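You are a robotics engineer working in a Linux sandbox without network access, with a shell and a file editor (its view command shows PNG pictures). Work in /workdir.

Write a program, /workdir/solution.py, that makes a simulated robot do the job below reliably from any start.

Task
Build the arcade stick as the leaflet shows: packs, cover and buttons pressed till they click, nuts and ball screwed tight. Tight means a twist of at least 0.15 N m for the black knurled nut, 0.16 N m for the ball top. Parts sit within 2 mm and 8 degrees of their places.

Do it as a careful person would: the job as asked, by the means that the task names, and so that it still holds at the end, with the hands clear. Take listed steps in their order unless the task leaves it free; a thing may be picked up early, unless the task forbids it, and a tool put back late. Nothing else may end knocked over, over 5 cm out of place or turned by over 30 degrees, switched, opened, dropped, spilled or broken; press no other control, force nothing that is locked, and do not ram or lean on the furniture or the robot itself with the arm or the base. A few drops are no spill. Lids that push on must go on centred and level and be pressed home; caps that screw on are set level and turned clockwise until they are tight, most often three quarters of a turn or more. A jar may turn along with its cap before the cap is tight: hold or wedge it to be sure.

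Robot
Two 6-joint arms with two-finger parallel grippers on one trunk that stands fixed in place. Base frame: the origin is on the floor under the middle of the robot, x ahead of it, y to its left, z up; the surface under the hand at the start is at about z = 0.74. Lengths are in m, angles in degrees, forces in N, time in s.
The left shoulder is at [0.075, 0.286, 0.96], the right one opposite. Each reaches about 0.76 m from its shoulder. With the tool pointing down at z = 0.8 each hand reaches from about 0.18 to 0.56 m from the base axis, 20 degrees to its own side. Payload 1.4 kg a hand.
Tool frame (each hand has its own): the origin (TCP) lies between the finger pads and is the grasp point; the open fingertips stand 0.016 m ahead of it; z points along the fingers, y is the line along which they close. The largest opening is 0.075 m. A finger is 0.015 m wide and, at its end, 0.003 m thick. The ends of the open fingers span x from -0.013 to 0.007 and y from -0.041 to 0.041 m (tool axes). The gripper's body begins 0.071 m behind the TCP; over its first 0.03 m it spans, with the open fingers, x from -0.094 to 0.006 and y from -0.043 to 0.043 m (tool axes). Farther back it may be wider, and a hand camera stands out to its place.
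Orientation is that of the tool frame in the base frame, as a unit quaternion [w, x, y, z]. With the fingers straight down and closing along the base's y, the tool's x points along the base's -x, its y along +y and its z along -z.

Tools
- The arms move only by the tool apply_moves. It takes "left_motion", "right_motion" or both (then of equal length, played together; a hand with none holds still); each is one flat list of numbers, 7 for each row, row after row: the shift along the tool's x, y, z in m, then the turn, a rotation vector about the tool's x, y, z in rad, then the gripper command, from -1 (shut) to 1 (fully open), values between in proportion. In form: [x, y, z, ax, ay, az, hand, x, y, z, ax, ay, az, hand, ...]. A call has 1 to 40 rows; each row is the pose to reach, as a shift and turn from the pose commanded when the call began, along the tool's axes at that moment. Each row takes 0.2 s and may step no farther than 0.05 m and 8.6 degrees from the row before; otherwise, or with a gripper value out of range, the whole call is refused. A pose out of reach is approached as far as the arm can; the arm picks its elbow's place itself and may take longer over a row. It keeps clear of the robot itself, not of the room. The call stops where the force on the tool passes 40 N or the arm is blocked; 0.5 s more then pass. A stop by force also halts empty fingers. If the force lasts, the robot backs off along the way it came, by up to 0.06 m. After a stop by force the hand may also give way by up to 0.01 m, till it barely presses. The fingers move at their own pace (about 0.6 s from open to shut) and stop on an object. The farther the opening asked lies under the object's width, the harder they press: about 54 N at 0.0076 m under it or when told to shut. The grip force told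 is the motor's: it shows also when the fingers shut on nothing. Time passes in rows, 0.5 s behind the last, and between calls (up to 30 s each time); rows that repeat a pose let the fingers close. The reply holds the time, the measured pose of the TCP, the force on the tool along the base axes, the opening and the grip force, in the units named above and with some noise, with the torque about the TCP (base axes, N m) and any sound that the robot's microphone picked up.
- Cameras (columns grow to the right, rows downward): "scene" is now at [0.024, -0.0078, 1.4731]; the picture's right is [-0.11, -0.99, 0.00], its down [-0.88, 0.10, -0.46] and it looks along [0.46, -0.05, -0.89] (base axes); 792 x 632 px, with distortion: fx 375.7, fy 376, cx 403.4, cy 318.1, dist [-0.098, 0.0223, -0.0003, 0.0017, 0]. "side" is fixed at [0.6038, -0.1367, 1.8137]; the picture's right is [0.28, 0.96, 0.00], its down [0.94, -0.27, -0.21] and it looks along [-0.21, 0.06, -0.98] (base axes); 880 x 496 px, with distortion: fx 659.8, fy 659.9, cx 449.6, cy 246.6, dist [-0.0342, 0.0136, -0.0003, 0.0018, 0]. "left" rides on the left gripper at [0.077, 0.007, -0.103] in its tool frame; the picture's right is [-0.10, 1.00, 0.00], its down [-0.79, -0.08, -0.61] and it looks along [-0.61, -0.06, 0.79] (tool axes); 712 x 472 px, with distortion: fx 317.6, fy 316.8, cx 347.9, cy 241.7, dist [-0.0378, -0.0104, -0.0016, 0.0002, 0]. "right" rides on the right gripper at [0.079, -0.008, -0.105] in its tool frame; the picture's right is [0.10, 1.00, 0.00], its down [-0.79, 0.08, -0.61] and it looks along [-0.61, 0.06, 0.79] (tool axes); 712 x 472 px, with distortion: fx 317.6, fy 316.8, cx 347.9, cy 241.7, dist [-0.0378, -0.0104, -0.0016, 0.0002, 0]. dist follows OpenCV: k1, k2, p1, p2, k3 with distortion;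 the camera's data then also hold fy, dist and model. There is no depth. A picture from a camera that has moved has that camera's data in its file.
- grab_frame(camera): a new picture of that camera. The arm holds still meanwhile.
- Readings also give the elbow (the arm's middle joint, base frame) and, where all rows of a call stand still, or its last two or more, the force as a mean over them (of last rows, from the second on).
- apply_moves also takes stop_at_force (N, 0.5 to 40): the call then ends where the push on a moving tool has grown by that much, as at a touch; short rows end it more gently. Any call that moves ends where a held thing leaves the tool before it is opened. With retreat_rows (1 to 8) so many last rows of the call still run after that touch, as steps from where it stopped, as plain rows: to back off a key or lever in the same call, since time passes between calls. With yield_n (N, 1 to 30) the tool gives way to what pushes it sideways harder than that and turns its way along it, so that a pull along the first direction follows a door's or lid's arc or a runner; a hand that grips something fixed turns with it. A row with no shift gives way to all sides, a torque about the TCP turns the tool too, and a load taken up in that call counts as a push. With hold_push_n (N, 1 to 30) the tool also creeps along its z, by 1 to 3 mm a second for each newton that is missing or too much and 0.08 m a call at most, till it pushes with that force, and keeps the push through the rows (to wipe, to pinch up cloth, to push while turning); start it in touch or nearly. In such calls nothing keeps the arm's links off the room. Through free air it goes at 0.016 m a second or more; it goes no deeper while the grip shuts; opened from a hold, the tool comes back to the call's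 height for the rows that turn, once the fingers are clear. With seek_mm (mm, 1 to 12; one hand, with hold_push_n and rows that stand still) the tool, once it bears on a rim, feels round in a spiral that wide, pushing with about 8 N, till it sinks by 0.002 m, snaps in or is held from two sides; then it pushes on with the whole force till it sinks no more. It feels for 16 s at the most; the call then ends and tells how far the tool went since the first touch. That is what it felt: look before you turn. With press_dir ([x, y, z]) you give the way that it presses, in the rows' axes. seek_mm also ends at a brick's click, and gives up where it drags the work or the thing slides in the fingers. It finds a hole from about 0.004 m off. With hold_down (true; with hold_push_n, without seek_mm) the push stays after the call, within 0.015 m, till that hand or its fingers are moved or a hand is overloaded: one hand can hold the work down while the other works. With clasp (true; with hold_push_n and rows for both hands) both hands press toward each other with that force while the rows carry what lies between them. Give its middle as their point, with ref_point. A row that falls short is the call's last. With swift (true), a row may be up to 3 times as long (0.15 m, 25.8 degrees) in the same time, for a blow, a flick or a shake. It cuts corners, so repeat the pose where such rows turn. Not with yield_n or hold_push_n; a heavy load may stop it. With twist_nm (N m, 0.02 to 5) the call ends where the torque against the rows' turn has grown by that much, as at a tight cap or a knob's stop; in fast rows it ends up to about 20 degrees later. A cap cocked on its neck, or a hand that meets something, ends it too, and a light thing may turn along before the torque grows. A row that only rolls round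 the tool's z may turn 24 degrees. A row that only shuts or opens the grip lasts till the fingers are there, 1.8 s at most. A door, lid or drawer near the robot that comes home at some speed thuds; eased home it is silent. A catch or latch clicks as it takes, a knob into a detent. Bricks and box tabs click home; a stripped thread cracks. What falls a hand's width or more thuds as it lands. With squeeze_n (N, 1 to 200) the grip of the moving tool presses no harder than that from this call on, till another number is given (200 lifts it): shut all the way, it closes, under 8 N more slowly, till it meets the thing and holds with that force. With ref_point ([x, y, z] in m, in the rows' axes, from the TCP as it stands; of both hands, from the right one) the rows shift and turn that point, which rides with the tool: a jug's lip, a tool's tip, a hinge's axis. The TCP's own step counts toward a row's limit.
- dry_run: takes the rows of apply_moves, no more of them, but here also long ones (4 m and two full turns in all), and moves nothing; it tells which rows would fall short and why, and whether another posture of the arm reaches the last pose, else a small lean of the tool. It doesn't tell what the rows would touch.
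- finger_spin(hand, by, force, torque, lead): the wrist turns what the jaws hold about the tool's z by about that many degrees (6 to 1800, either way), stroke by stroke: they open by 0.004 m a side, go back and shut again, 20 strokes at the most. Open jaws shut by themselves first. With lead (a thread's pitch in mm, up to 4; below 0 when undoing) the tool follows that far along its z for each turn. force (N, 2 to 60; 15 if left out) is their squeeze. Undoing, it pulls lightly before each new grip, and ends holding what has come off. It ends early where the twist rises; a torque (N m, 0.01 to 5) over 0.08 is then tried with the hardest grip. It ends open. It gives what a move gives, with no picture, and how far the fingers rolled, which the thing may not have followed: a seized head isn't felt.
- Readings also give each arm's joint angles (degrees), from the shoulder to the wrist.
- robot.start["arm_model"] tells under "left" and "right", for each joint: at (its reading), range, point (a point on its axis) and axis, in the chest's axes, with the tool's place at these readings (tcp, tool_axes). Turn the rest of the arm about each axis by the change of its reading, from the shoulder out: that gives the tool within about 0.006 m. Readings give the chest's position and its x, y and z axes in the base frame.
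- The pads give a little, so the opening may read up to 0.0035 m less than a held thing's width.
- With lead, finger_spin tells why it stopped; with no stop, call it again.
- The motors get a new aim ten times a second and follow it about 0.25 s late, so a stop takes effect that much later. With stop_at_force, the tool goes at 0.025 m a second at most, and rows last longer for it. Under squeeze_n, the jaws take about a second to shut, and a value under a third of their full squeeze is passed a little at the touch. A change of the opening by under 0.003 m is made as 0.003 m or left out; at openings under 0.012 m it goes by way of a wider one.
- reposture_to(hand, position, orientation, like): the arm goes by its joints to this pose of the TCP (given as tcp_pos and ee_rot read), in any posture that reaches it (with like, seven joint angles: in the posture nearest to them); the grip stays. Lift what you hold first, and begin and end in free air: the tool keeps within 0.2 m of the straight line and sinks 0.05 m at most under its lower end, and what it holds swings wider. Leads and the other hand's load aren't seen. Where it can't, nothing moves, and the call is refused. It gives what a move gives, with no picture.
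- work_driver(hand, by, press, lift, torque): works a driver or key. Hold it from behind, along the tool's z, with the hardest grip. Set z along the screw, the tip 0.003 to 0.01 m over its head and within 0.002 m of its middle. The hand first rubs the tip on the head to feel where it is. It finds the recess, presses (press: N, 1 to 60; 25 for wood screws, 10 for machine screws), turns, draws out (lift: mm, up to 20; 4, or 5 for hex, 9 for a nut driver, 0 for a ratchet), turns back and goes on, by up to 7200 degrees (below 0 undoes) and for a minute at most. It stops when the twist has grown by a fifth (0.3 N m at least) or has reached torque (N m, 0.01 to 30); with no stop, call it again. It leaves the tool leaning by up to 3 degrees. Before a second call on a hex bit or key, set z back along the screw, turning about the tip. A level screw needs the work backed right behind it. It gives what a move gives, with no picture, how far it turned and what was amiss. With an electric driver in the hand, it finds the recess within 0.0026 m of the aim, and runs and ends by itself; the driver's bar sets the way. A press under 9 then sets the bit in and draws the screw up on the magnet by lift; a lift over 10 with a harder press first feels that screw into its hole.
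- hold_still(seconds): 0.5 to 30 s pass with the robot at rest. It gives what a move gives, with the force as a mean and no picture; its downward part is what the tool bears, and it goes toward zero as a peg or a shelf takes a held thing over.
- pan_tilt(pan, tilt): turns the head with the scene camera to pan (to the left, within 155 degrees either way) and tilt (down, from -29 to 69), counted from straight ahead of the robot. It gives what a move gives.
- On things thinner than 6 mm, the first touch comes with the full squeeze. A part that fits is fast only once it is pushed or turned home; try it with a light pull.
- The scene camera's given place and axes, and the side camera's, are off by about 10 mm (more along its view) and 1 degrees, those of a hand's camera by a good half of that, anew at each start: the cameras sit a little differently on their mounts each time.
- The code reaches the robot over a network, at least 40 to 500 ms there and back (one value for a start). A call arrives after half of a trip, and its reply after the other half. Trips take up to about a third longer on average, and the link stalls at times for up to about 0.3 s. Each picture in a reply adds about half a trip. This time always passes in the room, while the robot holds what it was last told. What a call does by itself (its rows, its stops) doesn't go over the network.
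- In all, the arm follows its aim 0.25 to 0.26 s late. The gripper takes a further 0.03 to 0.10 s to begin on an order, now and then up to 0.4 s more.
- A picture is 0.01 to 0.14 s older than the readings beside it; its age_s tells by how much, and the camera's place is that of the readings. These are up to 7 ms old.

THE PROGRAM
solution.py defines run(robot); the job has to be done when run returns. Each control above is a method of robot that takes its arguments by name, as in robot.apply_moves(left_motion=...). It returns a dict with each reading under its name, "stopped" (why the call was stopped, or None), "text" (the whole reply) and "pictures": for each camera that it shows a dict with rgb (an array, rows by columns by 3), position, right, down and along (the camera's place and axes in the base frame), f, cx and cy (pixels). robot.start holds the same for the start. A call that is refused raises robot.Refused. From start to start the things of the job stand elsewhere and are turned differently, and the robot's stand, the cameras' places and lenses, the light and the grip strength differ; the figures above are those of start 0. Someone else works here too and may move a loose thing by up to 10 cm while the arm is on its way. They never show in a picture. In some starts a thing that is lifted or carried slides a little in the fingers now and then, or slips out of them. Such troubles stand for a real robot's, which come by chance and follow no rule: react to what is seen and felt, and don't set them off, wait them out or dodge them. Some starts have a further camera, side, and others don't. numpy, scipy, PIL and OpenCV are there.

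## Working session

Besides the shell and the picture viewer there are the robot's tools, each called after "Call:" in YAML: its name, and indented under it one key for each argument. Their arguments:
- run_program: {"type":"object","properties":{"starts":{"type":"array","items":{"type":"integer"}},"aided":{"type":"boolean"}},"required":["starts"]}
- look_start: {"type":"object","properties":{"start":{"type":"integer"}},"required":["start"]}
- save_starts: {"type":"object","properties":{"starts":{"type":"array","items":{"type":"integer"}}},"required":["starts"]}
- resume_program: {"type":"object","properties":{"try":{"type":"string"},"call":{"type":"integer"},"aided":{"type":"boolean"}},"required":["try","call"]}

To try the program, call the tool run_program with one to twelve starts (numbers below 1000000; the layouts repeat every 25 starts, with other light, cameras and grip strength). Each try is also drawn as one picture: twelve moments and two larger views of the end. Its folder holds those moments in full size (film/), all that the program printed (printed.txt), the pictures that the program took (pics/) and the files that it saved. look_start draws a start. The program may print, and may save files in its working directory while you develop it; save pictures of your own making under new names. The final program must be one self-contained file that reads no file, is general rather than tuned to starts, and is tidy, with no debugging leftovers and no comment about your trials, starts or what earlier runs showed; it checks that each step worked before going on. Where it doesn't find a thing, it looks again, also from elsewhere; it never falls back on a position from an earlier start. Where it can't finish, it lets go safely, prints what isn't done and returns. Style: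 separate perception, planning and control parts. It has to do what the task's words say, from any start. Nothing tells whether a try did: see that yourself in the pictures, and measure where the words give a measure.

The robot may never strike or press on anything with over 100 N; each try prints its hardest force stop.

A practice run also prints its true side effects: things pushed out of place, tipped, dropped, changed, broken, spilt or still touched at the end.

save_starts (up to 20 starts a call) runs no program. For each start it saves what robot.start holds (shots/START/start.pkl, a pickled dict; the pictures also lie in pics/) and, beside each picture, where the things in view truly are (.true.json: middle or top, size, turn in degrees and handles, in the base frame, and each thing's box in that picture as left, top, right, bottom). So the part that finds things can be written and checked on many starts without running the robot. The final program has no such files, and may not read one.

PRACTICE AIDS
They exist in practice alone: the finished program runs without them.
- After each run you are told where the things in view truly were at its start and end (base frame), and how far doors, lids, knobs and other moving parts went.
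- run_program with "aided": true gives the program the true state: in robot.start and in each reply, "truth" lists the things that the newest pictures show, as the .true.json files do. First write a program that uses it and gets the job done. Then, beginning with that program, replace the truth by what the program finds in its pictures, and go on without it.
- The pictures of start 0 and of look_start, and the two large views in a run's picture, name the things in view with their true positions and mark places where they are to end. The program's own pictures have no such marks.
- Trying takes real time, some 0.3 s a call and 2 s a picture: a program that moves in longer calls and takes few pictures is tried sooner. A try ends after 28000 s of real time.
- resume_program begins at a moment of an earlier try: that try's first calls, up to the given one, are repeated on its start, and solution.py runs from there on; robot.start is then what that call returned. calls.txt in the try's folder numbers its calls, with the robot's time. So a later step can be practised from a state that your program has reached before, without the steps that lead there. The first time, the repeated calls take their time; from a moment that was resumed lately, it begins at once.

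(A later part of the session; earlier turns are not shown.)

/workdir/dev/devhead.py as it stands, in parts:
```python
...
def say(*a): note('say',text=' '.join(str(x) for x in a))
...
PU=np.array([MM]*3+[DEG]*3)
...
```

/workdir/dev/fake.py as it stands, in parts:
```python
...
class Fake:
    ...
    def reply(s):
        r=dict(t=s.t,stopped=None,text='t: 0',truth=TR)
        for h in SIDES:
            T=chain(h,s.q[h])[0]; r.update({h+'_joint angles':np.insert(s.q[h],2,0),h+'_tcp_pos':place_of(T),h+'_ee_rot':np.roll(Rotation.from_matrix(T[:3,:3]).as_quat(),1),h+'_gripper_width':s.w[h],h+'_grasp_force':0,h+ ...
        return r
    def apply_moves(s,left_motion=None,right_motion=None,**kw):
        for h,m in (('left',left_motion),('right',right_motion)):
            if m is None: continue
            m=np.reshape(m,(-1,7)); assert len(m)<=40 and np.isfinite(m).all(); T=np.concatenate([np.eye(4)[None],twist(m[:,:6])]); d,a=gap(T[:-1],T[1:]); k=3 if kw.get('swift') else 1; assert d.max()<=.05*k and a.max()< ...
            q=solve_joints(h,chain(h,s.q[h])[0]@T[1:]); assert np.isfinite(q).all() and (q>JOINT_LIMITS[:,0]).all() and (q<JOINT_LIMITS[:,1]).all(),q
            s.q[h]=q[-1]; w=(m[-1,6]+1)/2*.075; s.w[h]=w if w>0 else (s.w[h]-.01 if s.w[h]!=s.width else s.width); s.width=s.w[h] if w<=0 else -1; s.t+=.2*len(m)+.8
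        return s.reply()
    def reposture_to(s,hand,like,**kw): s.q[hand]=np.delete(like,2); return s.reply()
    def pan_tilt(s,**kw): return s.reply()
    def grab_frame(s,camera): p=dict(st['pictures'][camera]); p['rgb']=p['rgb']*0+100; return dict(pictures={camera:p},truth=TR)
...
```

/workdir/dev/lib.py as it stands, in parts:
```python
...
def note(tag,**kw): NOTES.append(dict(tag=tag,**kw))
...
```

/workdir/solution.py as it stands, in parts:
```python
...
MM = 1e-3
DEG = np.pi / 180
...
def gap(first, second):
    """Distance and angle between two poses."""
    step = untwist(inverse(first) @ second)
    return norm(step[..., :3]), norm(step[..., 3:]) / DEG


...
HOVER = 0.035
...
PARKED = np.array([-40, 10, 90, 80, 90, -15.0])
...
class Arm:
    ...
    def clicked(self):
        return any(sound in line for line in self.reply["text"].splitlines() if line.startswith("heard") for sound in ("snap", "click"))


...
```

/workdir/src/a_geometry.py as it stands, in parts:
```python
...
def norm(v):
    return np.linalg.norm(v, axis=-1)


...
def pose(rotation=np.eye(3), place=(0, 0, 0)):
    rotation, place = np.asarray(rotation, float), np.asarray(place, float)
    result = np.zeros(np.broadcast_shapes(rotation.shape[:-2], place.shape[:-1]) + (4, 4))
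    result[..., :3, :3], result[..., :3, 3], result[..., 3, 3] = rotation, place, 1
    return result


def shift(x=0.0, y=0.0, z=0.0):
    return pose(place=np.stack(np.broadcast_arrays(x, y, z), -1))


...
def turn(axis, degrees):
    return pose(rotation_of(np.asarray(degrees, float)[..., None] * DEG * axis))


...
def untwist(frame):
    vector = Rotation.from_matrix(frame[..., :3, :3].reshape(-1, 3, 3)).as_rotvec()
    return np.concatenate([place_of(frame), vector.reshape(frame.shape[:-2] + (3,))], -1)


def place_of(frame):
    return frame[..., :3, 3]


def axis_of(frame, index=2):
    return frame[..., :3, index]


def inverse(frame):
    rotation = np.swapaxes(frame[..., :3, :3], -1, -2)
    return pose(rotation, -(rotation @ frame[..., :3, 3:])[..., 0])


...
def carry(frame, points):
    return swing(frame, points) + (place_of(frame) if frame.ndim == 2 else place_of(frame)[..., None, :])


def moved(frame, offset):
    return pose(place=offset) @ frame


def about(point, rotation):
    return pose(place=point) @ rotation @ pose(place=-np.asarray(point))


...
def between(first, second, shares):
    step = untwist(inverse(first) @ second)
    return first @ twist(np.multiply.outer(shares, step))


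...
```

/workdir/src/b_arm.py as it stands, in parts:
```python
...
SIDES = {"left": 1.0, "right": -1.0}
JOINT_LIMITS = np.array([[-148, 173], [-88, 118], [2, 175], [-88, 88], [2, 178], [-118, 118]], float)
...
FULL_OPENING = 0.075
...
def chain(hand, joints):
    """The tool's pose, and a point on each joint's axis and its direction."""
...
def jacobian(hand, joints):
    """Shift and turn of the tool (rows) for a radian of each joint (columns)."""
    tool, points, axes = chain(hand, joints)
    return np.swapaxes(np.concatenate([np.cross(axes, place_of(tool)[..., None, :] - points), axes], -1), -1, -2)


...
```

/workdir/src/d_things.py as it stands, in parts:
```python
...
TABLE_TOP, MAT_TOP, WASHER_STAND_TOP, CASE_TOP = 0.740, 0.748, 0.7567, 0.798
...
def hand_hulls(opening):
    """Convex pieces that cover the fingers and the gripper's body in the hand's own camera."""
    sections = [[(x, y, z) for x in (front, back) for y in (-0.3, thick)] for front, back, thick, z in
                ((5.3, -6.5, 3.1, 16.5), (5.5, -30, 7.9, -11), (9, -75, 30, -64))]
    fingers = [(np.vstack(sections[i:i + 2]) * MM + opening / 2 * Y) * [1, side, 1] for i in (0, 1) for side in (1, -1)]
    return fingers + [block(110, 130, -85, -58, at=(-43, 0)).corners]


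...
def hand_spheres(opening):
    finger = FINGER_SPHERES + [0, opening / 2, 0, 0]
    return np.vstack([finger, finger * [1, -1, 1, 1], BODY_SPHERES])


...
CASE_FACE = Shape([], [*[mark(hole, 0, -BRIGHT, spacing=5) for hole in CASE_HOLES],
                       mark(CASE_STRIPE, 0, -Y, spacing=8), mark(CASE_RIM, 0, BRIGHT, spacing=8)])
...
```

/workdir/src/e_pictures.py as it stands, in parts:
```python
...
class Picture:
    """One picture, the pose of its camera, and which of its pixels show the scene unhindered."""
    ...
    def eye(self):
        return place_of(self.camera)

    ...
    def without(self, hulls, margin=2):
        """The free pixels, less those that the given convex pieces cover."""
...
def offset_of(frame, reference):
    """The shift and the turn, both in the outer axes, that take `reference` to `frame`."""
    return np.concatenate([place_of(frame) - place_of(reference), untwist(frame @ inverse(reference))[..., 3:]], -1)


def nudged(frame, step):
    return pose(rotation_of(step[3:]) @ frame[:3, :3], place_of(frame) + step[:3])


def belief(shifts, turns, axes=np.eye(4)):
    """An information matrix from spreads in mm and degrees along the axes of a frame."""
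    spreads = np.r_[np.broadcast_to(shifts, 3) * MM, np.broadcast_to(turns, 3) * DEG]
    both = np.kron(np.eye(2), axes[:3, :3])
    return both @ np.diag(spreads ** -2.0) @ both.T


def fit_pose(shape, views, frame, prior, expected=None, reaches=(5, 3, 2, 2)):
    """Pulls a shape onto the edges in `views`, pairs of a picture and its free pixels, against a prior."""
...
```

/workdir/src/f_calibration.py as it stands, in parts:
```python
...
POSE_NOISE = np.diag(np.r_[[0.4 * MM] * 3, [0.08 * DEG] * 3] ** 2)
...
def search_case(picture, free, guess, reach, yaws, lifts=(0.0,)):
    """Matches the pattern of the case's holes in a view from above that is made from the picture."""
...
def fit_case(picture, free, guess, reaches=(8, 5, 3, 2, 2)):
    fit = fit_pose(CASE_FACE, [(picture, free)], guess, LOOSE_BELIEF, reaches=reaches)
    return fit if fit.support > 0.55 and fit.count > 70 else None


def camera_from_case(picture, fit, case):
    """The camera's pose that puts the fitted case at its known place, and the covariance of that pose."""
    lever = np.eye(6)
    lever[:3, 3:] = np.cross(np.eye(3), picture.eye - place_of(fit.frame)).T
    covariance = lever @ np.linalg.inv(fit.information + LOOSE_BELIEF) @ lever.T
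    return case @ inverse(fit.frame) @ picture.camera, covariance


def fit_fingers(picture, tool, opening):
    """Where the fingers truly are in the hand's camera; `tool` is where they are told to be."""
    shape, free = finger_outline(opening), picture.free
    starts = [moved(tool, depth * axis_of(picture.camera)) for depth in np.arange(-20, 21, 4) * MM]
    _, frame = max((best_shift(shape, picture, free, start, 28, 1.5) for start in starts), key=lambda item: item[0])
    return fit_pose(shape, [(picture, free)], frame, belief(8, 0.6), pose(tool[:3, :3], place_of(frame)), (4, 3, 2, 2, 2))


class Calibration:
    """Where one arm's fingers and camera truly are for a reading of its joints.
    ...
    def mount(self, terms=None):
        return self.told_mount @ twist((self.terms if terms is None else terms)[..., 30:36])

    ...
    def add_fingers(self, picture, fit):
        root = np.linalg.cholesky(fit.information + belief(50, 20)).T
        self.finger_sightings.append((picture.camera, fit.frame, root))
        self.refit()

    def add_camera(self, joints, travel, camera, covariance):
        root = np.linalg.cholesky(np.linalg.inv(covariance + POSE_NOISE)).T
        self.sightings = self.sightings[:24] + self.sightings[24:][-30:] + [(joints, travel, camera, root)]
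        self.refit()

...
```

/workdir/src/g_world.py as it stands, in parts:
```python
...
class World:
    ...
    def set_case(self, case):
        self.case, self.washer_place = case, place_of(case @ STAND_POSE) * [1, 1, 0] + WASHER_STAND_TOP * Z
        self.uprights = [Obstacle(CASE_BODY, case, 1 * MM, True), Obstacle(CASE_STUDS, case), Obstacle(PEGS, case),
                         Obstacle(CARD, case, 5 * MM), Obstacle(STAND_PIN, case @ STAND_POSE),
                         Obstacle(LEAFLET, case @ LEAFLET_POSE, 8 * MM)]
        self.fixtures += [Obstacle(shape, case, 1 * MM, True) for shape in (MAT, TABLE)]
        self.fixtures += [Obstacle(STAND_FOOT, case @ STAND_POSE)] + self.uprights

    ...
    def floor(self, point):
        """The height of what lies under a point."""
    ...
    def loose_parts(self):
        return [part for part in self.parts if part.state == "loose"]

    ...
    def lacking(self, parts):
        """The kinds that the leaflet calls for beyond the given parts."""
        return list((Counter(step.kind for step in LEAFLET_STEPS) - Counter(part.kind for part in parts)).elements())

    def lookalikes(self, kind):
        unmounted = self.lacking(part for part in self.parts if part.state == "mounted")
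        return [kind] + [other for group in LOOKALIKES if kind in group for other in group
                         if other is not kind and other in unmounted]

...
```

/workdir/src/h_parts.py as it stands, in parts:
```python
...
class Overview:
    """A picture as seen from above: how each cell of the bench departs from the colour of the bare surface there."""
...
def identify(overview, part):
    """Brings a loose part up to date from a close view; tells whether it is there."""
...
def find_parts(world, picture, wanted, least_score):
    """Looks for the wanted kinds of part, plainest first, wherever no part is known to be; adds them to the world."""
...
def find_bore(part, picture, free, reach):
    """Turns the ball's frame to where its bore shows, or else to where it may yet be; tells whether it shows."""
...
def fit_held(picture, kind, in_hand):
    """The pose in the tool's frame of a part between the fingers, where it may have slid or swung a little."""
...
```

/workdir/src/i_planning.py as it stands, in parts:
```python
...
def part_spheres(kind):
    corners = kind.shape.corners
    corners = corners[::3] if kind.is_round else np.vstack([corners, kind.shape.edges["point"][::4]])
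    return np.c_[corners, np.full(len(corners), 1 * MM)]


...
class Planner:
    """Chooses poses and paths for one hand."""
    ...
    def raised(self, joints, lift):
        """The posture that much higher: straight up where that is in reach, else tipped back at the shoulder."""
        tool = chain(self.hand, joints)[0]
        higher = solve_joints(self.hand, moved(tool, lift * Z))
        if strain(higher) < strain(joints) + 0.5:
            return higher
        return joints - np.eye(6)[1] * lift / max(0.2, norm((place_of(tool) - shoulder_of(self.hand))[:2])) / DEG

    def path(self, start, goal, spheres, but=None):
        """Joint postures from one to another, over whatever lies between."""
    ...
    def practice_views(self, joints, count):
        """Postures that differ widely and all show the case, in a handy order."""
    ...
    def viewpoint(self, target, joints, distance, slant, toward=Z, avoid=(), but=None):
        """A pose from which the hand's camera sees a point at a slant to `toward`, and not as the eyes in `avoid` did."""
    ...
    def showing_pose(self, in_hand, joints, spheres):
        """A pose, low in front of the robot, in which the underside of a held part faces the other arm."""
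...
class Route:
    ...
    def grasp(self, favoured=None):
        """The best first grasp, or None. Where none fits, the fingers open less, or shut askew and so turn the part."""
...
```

View /workdir/v/a.png

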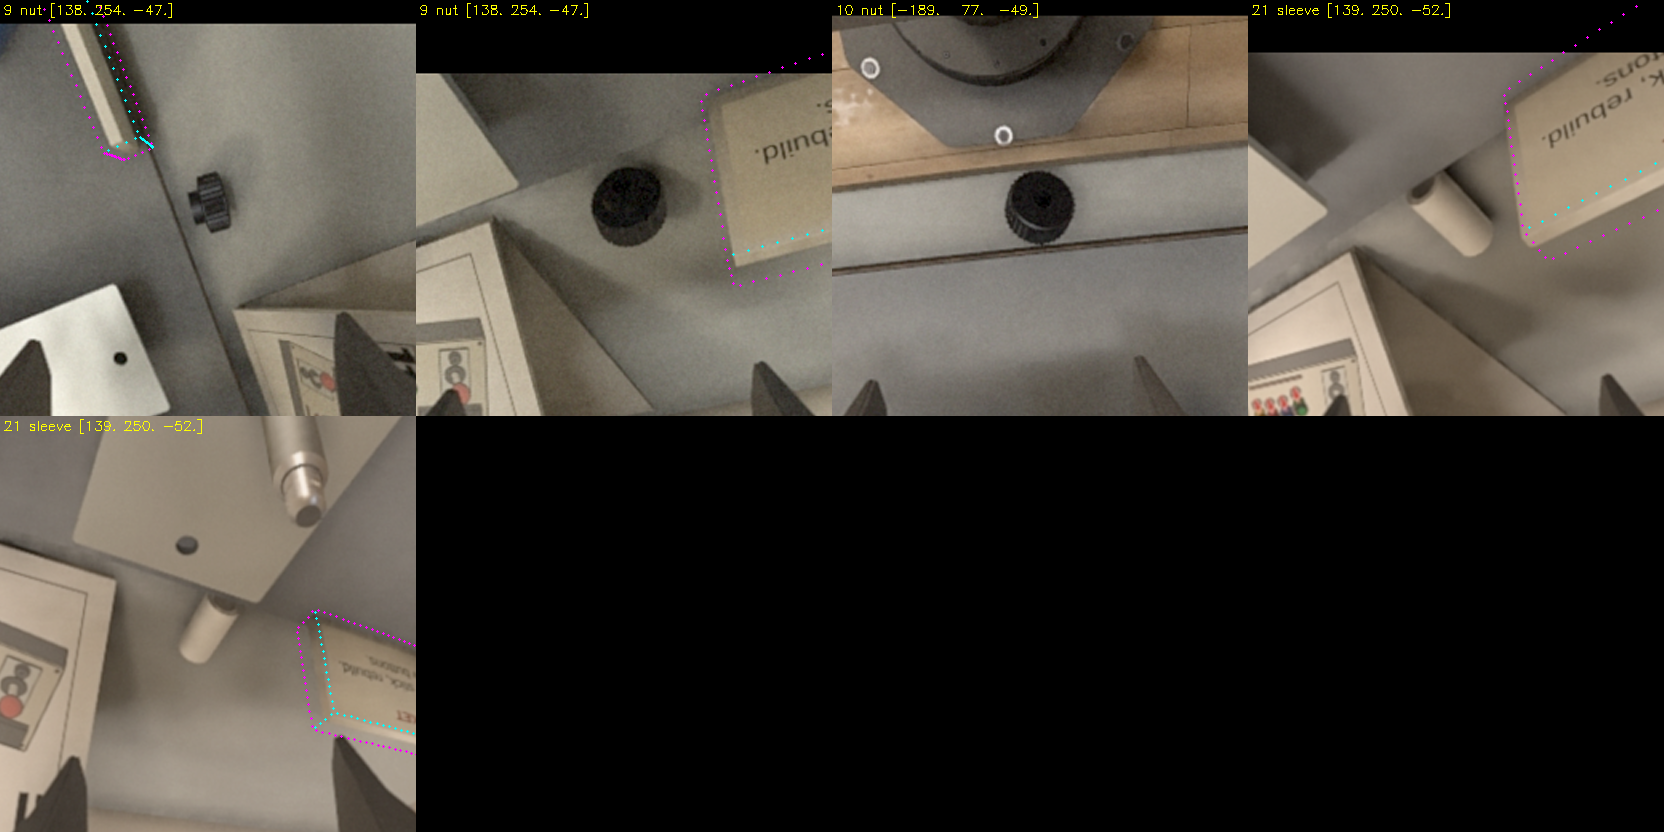

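```bash
cd /workdir && rm src/k_job.py && cat > src/j_control.py <<'EOF'
# ======================================================================================================================
# Control
# ======================================================================================================================

STIFFNESS = np.array([80, 80, 80, 10, 10, 10]) * DEG
FRICTION = np.array([0.27, 0.9, 0.58, 0.66, 0.58, 0.38])
SAG = np.array([0.0, 0.15, 0.08, 0.06, 0.0, 0.02])
BACKLASH = 0.14
ROW_SHIFT, ROW_TURN, SWIFT_TURN, ROWS_PER_CALL = 0.048, 8.4, 20.0, 40
SHAKE = np.array([1, -1, 1, 1, 1, 1]) * FRICTION
FULL_SQUEEZE, MOST_PUSH = 200, 31


def shaken(postures, first, last):
    """Aims that swing round the postures by some times the joints' friction, so that the joints don't stick."""
    swings = np.linspace(first, last, len(postures)) * (-1) ** np.arange(len(postures))
    return postures - SAG + swings[:, None] * SHAKE


def settling(posture):
    """Aims that bring the joints to rest right on a posture."""
    return [*shaken(np.tile(posture, (10, 1)), 1.9, 0.7), posture - SAG]


class Mishap(Exception):
    """Something did not go as planned, and the step has to be taken up again."""


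class Arm:
    """Drives one arm by its joints. They are soft and they stick, so where they are differs from their aim."""

    def __init__(self, robot, hand):
        self.robot, self.hand = robot, hand
        self.read(robot.start)
        self.aim, self.opening_aim, self.travel = self.joints, FULL_OPENING, np.zeros(6)
        self.aim_known, self.clicks = False, 0

    def read(self, reply):
        """Takes the joint angles, and makes them finer by the tool's pose, which is told with more digits."""
        rough = np.delete(reply[f"{self.hand}_joint angles"], 2)
        rotation = Rotation.from_quat(np.roll(reply[f"{self.hand}_ee_rot"], -1)).as_matrix()
        miss = offset_of(pose(rotation, reply[f"{self.hand}_tcp_pos"]), chain(self.hand, rough)[0])
        weights = np.repeat([1 / 3e-5, 1 / 6e-4], 3)
        slopes = np.vstack([jacobian(self.hand, rough) * DEG * weights[:, None], np.eye(6) / 0.03])
        self.joints = rough + np.linalg.lstsq(slopes, np.r_[miss * weights, np.zeros(6)], rcond=None)[0]
        self.opening, self.reply = reply[f"{self.hand}_gripper_width"], reply

    def rows(self, aims, openings, most_turn):
        """The aims with their openings, in steps that are short enough for a row."""
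        rows = [np.r_[self.aim, self.opening_aim]]
        for aim, opening in zip(aims, openings):
            for count in itertools.count(1):
                steps = np.linspace(rows[-1][:6], aim, count + 1)
                tools = chain(self.hand, steps)[0]
                shifts, turns = gap(tools[:-1], tools[1:])
                if shifts.max() < ROW_SHIFT and turns.max() < most_turn:
                    break
            rows += [np.r_[step, np.clip(opening, 0, FULL_OPENING)] for step in steps[1:]]
        return np.array(rows[1:])

    def play(self, aims, opening=None, **options):
        """Goes through the aims with one opening, or with one for each; tells whether it got to the end."""
        if not np.isfinite(aims).all():
            raise Mishap(f"a pose is out of the {self.hand} arm's reach")
        openings = np.broadcast_to(self.opening_aim if opening is None else opening, len(aims))
        rows = self.rows(aims, openings, SWIFT_TURN if options.get("swift") else ROW_TURN)
        for chunk in np.split(rows, range(ROWS_PER_CALL, len(rows), ROWS_PER_CALL)):
            steps = untwist(inverse(chain(self.hand, self.aim)[0]) @ chain(self.hand, chunk[:, :6])[0])
            motion, joints = np.c_[steps, 2 * chunk[:, 6] / FULL_OPENING - 1].ravel().tolist(), self.joints
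            self.read(self.robot.apply_moves(**{f"{self.hand}_motion": motion}, **options))
            note("play", hand=self.hand, aims=chunk, joints=self.joints, options=options, text=self.reply["text"], stopped=self.reply["stopped"])  # dev
            self.aim, self.opening_aim = chunk[-1, :6], chunk[-1, 6]
            self.clicks += any(line.startswith("heard") and ("snap" in line or "click" in line)
                               for line in self.reply["text"].splitlines())
            if self.reply["stopped"] or "out of reach" in self.reply["text"]:
                self.aim, self.aim_known = self.joints, False
                return False
            for aim in chunk[:, :6]:
                joints, before = np.clip(joints, aim - FRICTION, aim + FRICTION), joints
                self.travel = np.clip(self.travel + (joints - before) / BACKLASH, -1, 1)
        return True

    def follow(self, aims, opening=None, **options):
        if not self.play(aims, opening, **options):
            raise Mishap(f"the {self.hand} arm was stopped: {self.reply['stopped'] or 'out of reach'}")

    def find_aim(self):
        """Aims at where the arm is, by a command that does not build on the last one."""
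        posture = np.clip(self.joints, JOINT_LIMITS[:, 0] + 1, JOINT_LIMITS[:, 1] - 1)
        tool = chain(self.hand, posture)[0]
        quaternion = np.roll(Rotation.from_matrix(tool[:3, :3]).as_quat(), 1)
        self.read(self.robot.reposture_to(hand=self.hand, position=place_of(tool).tolist(), orientation=quaternion.tolist(),
                                          like=np.insert(posture, 2, 0).tolist()))
        note("find_aim", hand=self.hand, aims=posture[None], joints=self.joints, text=self.reply["text"], stopped=self.reply["stopped"])  # dev
        self.aim, self.aim_known = posture, True

    def lead(self, postures):
        """The aims that pull the joints through the postures against their friction."""
        steps = np.diff(np.vstack([self.joints, postures]), axis=0)
        heading, aims = np.zeros(6), []
        for posture, step in zip(postures, steps):
            heading = np.clip(heading + step / 0.3, -1, 1)
            aims.append(posture - SAG + FRICTION * heading)
        return np.array(aims)

    def bearing(self, posture, force):
        """The aim at which the tool, held up at `posture`, pushes down with a force."""
        return posture - force * jacobian(self.hand, posture)[2] / STIFFNESS


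class Hand:
    """An arm with its camera and its calibration: it moves the fingers to where they truly are to be."""

    def __init__(self, robot, name, world):
        self.robot, self.name, self.world = robot, name, world
        self.arm = Arm(robot, name)
        picture, tool = Picture(robot.start["pictures"][name]), chain(name, self.arm.joints)[0]
        self.calibration = Calibration(name, inverse(tool) @ picture.told)
        self.calibration.add_fingers(picture, fit_fingers(picture, tool, self.arm.opening))
        self.planner = Planner(world, self.calibration)
        self.correction = np.eye(4)
        self.part, self.in_hand, self.width = None, np.eye(4), 0.0

    @property
    def tool(self):
        return self.correction @ self.calibration.tool(self.arm.joints, self.arm.travel)

    @property
    def load(self):
        """The pose of the held part."""
        return self.tool @ self.in_hand

    def joints_at(self, tools):
        return self.calibration.joints(inverse(self.correction) @ tools) - self.calibration.terms[12:18] * self.arm.travel

    def spheres(self, opening=0.0):
        spheres = hand_spheres(max(self.arm.opening, opening))
        if self.part is None:
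            return spheres
        load = part_spheres(self.part.kind)
        return np.vstack([spheres, np.c_[carry(self.in_hand, load[:, :3]), load[:, 3]]])

    def hulls(self):
        return [carry(self.tool, hull) for hull in hand_hulls(self.arm.opening)]

    def look(self):
        """A picture with its camera's true pose. What it shows of the case also improves the calibration."""
        arm, calibration, world = self.arm, self.calibration, self.world
        picture = Picture(self.robot.grab_frame(camera=self.name)["pictures"][self.name])
        self.correction = np.eye(4)
        picture.camera = self.tool @ calibration.mount()
        picture.free = picture.without(self.hulls(), 3)
        if self.part is not None:
            self.part.frame = self.load
        free = picture.without(world.hulls(unchecked=False), 4)
        fit = fit_case(picture, free, world.case) if len(calibration.sightings) > 2 else None
        if fit is None and len(calibration.sightings) < 6:
            fit = fit_case(picture, free, search_case(picture, free, world.case, 0.06, range(-6, 7, 3), (-0.015, 0, 0.015)))
        predicted = picture.camera  # dev
        if fit is not None:
            camera, covariance = camera_from_case(picture, fit, world.case)
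            calibration.add_camera(arm.joints, arm.travel, camera, covariance)
            expected = self.tool @ calibration.mount()
            picture.camera = nudged(expected, POSE_NOISE @ np.linalg.solve(POSE_NOISE + covariance, offset_of(camera, expected)))
            self.correction = picture.camera @ inverse(expected)
        picture.tool = self.tool
        note("look", picture=picture, hand=self.name, joints=arm.joints, travel=arm.travel, predicted=predicted, opening=arm.opening, seen=fit and (camera, covariance, fit.support, fit.count))  # dev
        return picture

    # Moves ------------------------------------------------------------------------------------------------------------

    def go_by_joints(self, goal, opening=None, settle=False):
        """A free move, over whatever lies between; it pauses at the corners so as not to cut them."""
        if not np.isfinite(goal).all():
            raise Mishap(f"a pose is out of the {self.name} arm's reach")
        if not self.arm.aim_known:
            self.arm.find_aim()
        self.correction = np.eye(4)
        corners = self.planner.path(self.arm.joints, goal, self.spheres(opening or 0), self.part)
        self.arm.follow([*np.repeat(corners, 2, 0), *(settling(goal) if settle else [])], opening, swift=self.part is None)

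    def go(self, tool, opening=None, settle=False):
        self.go_by_joints(self.calibration.joints(tool), opening, settle)

    def is_parked(self):
        return abs(self.arm.joints - PARKED).max() < 5

    def park(self):
        if not self.is_parked():
            self.go_by_joints(PARKED)

    def glide(self, *goals, opening=None, step=7 * MM, settle=False):
        """A slow move in straight lines."""
        tools = [self.tool]
        for goal in goals:
            distance, angle = gap(tools[-1], goal)
            count = int(max(distance / step, angle / 5)) + 1
            tools += list(between(tools[-1], goal, np.arange(1, count + 1) / count))
        postures = self.joints_at(np.array(tools[1:]))
        aims = self.arm.lead(postures)
        self.arm.follow([*aims[:-1], *settling(postures[-1])] if settle else aims, opening)

    def rising(self, height):
        lifts = np.linspace(0, height, int(height / 0.012) + 2)[1:]
        return self.arm.lead(np.array([self.planner.raised(self.arm.joints, lift) for lift in lifts]))

    def rise(self, height=HOVER):
        self.arm.follow(self.rising(height))

    def grip(self, opening, **options):
        self.arm.play([self.arm.aim], opening, **options)

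    # Handling a part --------------------------------------------------------------------------------------------------

    def pick(self, part, grasp):
        """Comes down from over a part, shuts on it, and lifts it."""
        for goals in ([moved(grasp.tool, 0.8 * HOVER * Z), grasp.tool], [grasp.tool], [grasp.tool]):
            self.glide(*goals, opening=grasp.opening, settle=True)
            miss = offset_of(self.tool, grasp.tool)
            say("at grasp", miss / PU)  # dev
            if abs(miss[2]) < 1.5 * MM and norm(miss[:2]) < 2.5 * MM:
                break
        in_hand = inverse(grasp.tool) @ about(place_of(part.frame), turn(Z, grasp.skew)) @ part.frame
        in_hand = moved(in_hand, (carry(inverse(self.tool), place_of(part.frame)) - place_of(in_hand)) * [1, 0, 1])
        self.grip(0, squeeze_n=FULL_SQUEEZE)
        say("gripped", self.arm.opening, self.arm.reply[self.name + "_grasp_force"], grasp.width)  # dev
        self.in_hand, self.width, part.views = in_hand, grasp.width, []
        if not self.has_width():
            self.grip(grasp.opening)
            raise Mishap(f"the fingers missed the {part.kind.name}")
        self.part, part.state = part, "held"
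        self.rise()

    def has_width(self):
        return -4.5 * MM < self.arm.opening - self.width < 2.5 * MM

    def check_hold(self):
        """Looks at how the part sits between the fingers; tells whether that is much as it was thought to."""
        if not self.has_width():
            raise Mishap(f"the {self.part.kind.name} has left the fingers")
        before, self.in_hand = self.in_hand, fit_held(self.look(), self.part.kind, self.in_hand)
        distance, angle = gap(before, self.in_hand)
        return distance < 3 * MM and angle < 5

    def let_go(self, state, frame):
        part, self.part = self.part, None
        part.state, part.frame = state, frame
        self.grip(self.width + 2 * RELEASE_GAP)

    def lower(self, frame, top, bottom):
        """Shakes the held part down from one height over `frame` to another, so that it finds its way in."""
        postures = self.joints_at(moved(frame, np.outer(np.linspace(top, bottom, 16), Z)) @ inverse(self.in_hand))
        self.arm.follow([postures[0], *shaken(np.vstack([postures[:1]] * 4 + [postures]), 1.6, 1.6),
                         postures[-1] + 0.5 * FRICTION * np.sign(postures[-1] - postures[0])])

    def push(self, least):
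        """Pushes down harder and harder till something clicks, and eases off; tells whether it clicked."""
        arm, touch, clicks = self.arm, self.arm.joints, self.arm.clicks
        start = self.tool  # dev
        for force in [*np.arange(least, MOST_PUSH - 2, 5), MOST_PUSH]:
            through = arm.play(np.linspace(arm.aim, arm.bearing(touch, force), 4)[1:])
            say("push", force, offset_of(self.tool, start) / PU, arm.reply[self.name + "_wrist_force"])  # dev
            if arm.clicks > clicks or not through:
                break
        arm.play(np.linspace(arm.aim, (touch + arm.joints) / 2, 5)[1:])
        return arm.clicks > clicks

    def is_held_down(self):
        """Tries with a light pull whether the held part is fast."""
        start, height = self.arm.joints, self.tool[2, 3]
        self.rise(10 * MM)
        fast = self.tool[2, 3] - height < 5.5 * MM
        say("pull", (self.tool[2, 3] - height) / MM, self.arm.reply[self.name + "_wrist_force"])  # dev
        if fast:
            self.arm.follow(np.linspace(self.arm.aim, start, 3)[1:])
        return fast

    def wind(self, tools):
        """Turns the held part through the poses under a light push."""
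        self.arm.follow([self.arm.bearing(aim, 3) for aim in self.arm.lead(self.joints_at(tools))])

    def stroke(self, tools, thread):
        """Goes back through the poses with the fingers open, shuts them, and turns; gives the twist at the end."""
        arm, opening = self.arm, thread.width * MM + 2 * STROKE_GAP
        postures = self.joints_at(tools[np.linspace(0, len(tools) - 1, len(tools) // 4 + 2).round().astype(int)])
        back = postures[::-1] if norm(arm.joints - postures[-1]) < norm(arm.joints - postures[0]) else postures[:1]
        aims = arm.lead(np.vstack([back, postures[[0, 0]], postures]))
        arm.follow([arm.aim, *aims], [opening] * (len(back) + 3) + [0] * len(postures), swift=True, squeeze_n=thread.squeeze)
        lag, sweep = arm.aim - arm.joints, postures[-1] - postures[-2]
        say("stroke", "lag", lag, "work %.2f" % (STIFFNESS * lag @ sweep / gap(*chain(self.name, postures[-2:])[0])[1]), arm.reply[self.name + "_ft_torque"], arm.reply[self.name + "_wrist_force"], arm.opening, offset_of(self.tool, tools[-1])[:3] / MM)  # dev
        return STIFFNESS * lag @ sweep / gap(*chain(self.name, postures[-2:])[0])[1]

    def recover(self):
        """Gets clear after a mishap. A part that is no longer between the fingers will have to be looked for."""
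        if self.part is not None:
            self.grip(0, squeeze_n=FULL_SQUEEZE)
            if not self.has_width():
                self.part.frame = self.load
                self.world.lose(self.part)
                self.part = None
        if self.part is None:
            self.grip(self.arm.opening + 2 * RELEASE_GAP)
        self.arm.play(self.rising(0.045))
EOF
cat > src/k_scout.py <<'EOF'
# ======================================================================================================================
# The job: finding the case and the parts
# ======================================================================================================================

HEAD_POSES = [(0, 58), (15, 52), (-15, 52), (0, 66)]
CLOSE_VIEW, WIDE_VIEW = 0.17, 0.26


class Crew:
    """The two hands. One works while the other keeps out of its way."""

    def __init__(self, robot, world):
        self.hands = {name: Hand(robot, name, world) for name in SIDES}
        self.planners = {name: hand.planner for name, hand in self.hands.items()}

    def use(self, name):
        for other in self.hands.values():
            if other.name != name:
                other.park()
        return self.hands.get(name)

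    def park(self):
        self.use(None)

    def other(self, hand):
        return next(other for other in self.hands.values() if other is not hand)

    def holder(self):
        return next((hand for hand in self.hands.values() if hand.part is not None), None)

    def best(self, propose, what):
        """The hand that has the better proposal, and its pose."""
        choice = min((propose(hand) for hand in self.hands.values()), key=cost_of)
        if not np.isfinite(choice.cost):
            raise Mishap(f"no hand can {what}")
        return self.use(choice.hand), choice.tool


class Scout:
    """Keeps the world up to date: it takes pictures where they are needed."""

    def __init__(self, robot, world, crew):
        self.robot, self.world, self.crew = robot, world, crew
        self.head_poses = itertools.cycle(HEAD_POSES)

    def scene_picture(self):
        """A picture of the whole bench, with its camera placed by the case. The first one tells where the case is."""
        self.crew.park()
        for pan, tilt in itertools.islice(self.head_poses, len(HEAD_POSES)):
            self.robot.pan_tilt(pan=pan, tilt=tilt)
            picture = Picture(self.robot.grab_frame(camera="scene")["pictures"]["scene"])
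            guess = search_case(picture, picture.free, shift(0.475, 0, CASE_TOP), 0.25, range(-6, 7, 3))
            fit = fit_pose(CASE_FACE, [(picture, picture.free)], guess, belief(15, 1), reaches=(3, 2, 2))
            say("case", place_of(fit.frame) / MM, "support %.2f" % fit.support)  # dev
            if self.world.case is None and fit.support > 0.4:
                yaw = np.arctan2(fit.frame[1, 0], fit.frame[0, 0]) / DEG
                self.world.set_case(shift(*place_of(fit.frame)[:2], CASE_TOP) @ turn(Z, yaw))
                note("case", case=self.world.case)  # dev
            if self.world.case is not None and gap(fit.frame, self.world.case)[0] < 0.05:
                picture.camera = self.world.case @ inverse(fit.frame) @ picture.camera
                note("scene", picture=picture)  # dev
                return picture
        raise Mishap("the case was not found")

    def survey(self):
        """Finds the case and the parts roughly, and calibrates each arm on the case."""
        find_parts(self.world, self.scene_picture(), self.world.lacking(self.world.parts), 0.15)
        for name in SIDES:
            hand = self.crew.use(name)
            for posture in hand.planner.practice_views(hand.arm.joints, 6):
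                hand.go_by_joints(posture)
                hand.look()
            if len(hand.calibration.sightings) < 4:
                raise Mishap(f"the {name} hand's camera did not find the case")

    def view(self, target, distance=CLOSE_VIEW, slant=28, avoid=(), but=None):
        hand, tool = self.crew.best(lambda hand: hand.planner.viewpoint(target, hand.arm.joints, distance, slant, Z, avoid, but),
                                    "look there")
        hand.go(tool, FULL_OPENING)
        return hand.look()

    def examine(self, picture, part):
        """Brings a loose part and its neighbours up to date from a close view; tells whether the part is there."""
        overview = Overview(self.world, picture)
        there = identify(overview, part)
        for other in self.world.loose_parts():
            if other is not part and not other.views and other in self.world.parts and shows_well(picture, other, part):
                if not identify(overview, other) and other.support < 0.4:
                    self.world.parts.remove(other)
        return there

    def inspect(self, part):
        """Looks at a loose part from close by, and again from elsewhere unless it plainly stands there."""
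        part.views, eyes = [], []
        while len(eyes) < 2 + bool(part.views) and len(part.views) < 2:
            picture = self.view(place_of(part.frame), avoid=eyes, but=part)
            eyes.append(picture.eye)
            if self.examine(picture, part) and self.world.stands_plainly(part):
                break
        if not part.views:
            self.world.lose(part)

    def confirmed(self, kind, seat):
        """Inspects the loose parts that may be of this kind, till one is."""
        while True:
            candidates = [part for part in self.world.loose_parts()
                          if part.kind is kind or not part.views and part.kind in self.world.lookalikes(kind)]
            if not candidates:
                return None
            part = min(candidates, key=lambda part: (part.kind is not kind, part.attempts, gap(part.frame, seat)[0]))
            self.inspect(part)
            if part.views and part.kind is kind:
                return part

    def search_pictures(self, kind):
        """Pictures of where such a part was last, of the whole bench, and of each stretch of it from close by."""
        last_places = [place for other, place in self.world.blanks if other in self.world.lookalikes(kind)]
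        for place in last_places[-1:]:
            yield self.view(np.r_[place[:2], self.world.floor(place)], WIDE_VIEW, 10), 0.3
        yield self.scene_picture(), 0.15
        for place in self.world.stretches():
            try:
                yield self.view(place, WIDE_VIEW, 10), 0.3
            except Mishap:
                self.crew.recover()

    def locate(self, kind, seat):
        """A loose part of this kind that has just been seen from close by."""
        part, pictures = self.confirmed(kind, seat), self.search_pictures(kind)
        while part is None:
            picture, least_score = next(pictures, (None, None))
            if picture is None:
                self.world.forget_loose_parts()
                raise Mishap(f"no {kind.name} was found")
            find_parts(self.world, picture, self.world.lacking(self.world.parts), least_score)
            part = self.confirmed(kind, seat)
        return part

    def show(self, hand):
        """Shows the held ball to the other hand's camera to find its bore; tells whether it was found."""
        viewer, part = self.crew.other(hand), hand.part
        for _ in range(3):
            showing = hand.planner.showing_pose(hand.in_hand, hand.arm.joints, hand.spheres())
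            if showing.tool is None:
                break
            hand.go(showing.tool)
            part.frame, self.world.raised_hands[hand.name] = hand.load, hand.tool
            view = viewer.planner.viewpoint(place_of(part.frame), viewer.arm.joints, 0.2, 20, -axis_of(part.frame))
            if view.tool is None:
                break
            viewer.go(view.tool, FULL_OPENING)
            picture = viewer.look()
            found = find_bore(part, picture, picture.free, 10 * MM)
            hand.in_hand = pose((inverse(hand.tool) @ part.frame)[:3, :3], place_of(hand.in_hand))
            viewer.park()
            if found:
                return True
        return False
EOF
```

```text
(no output)
```

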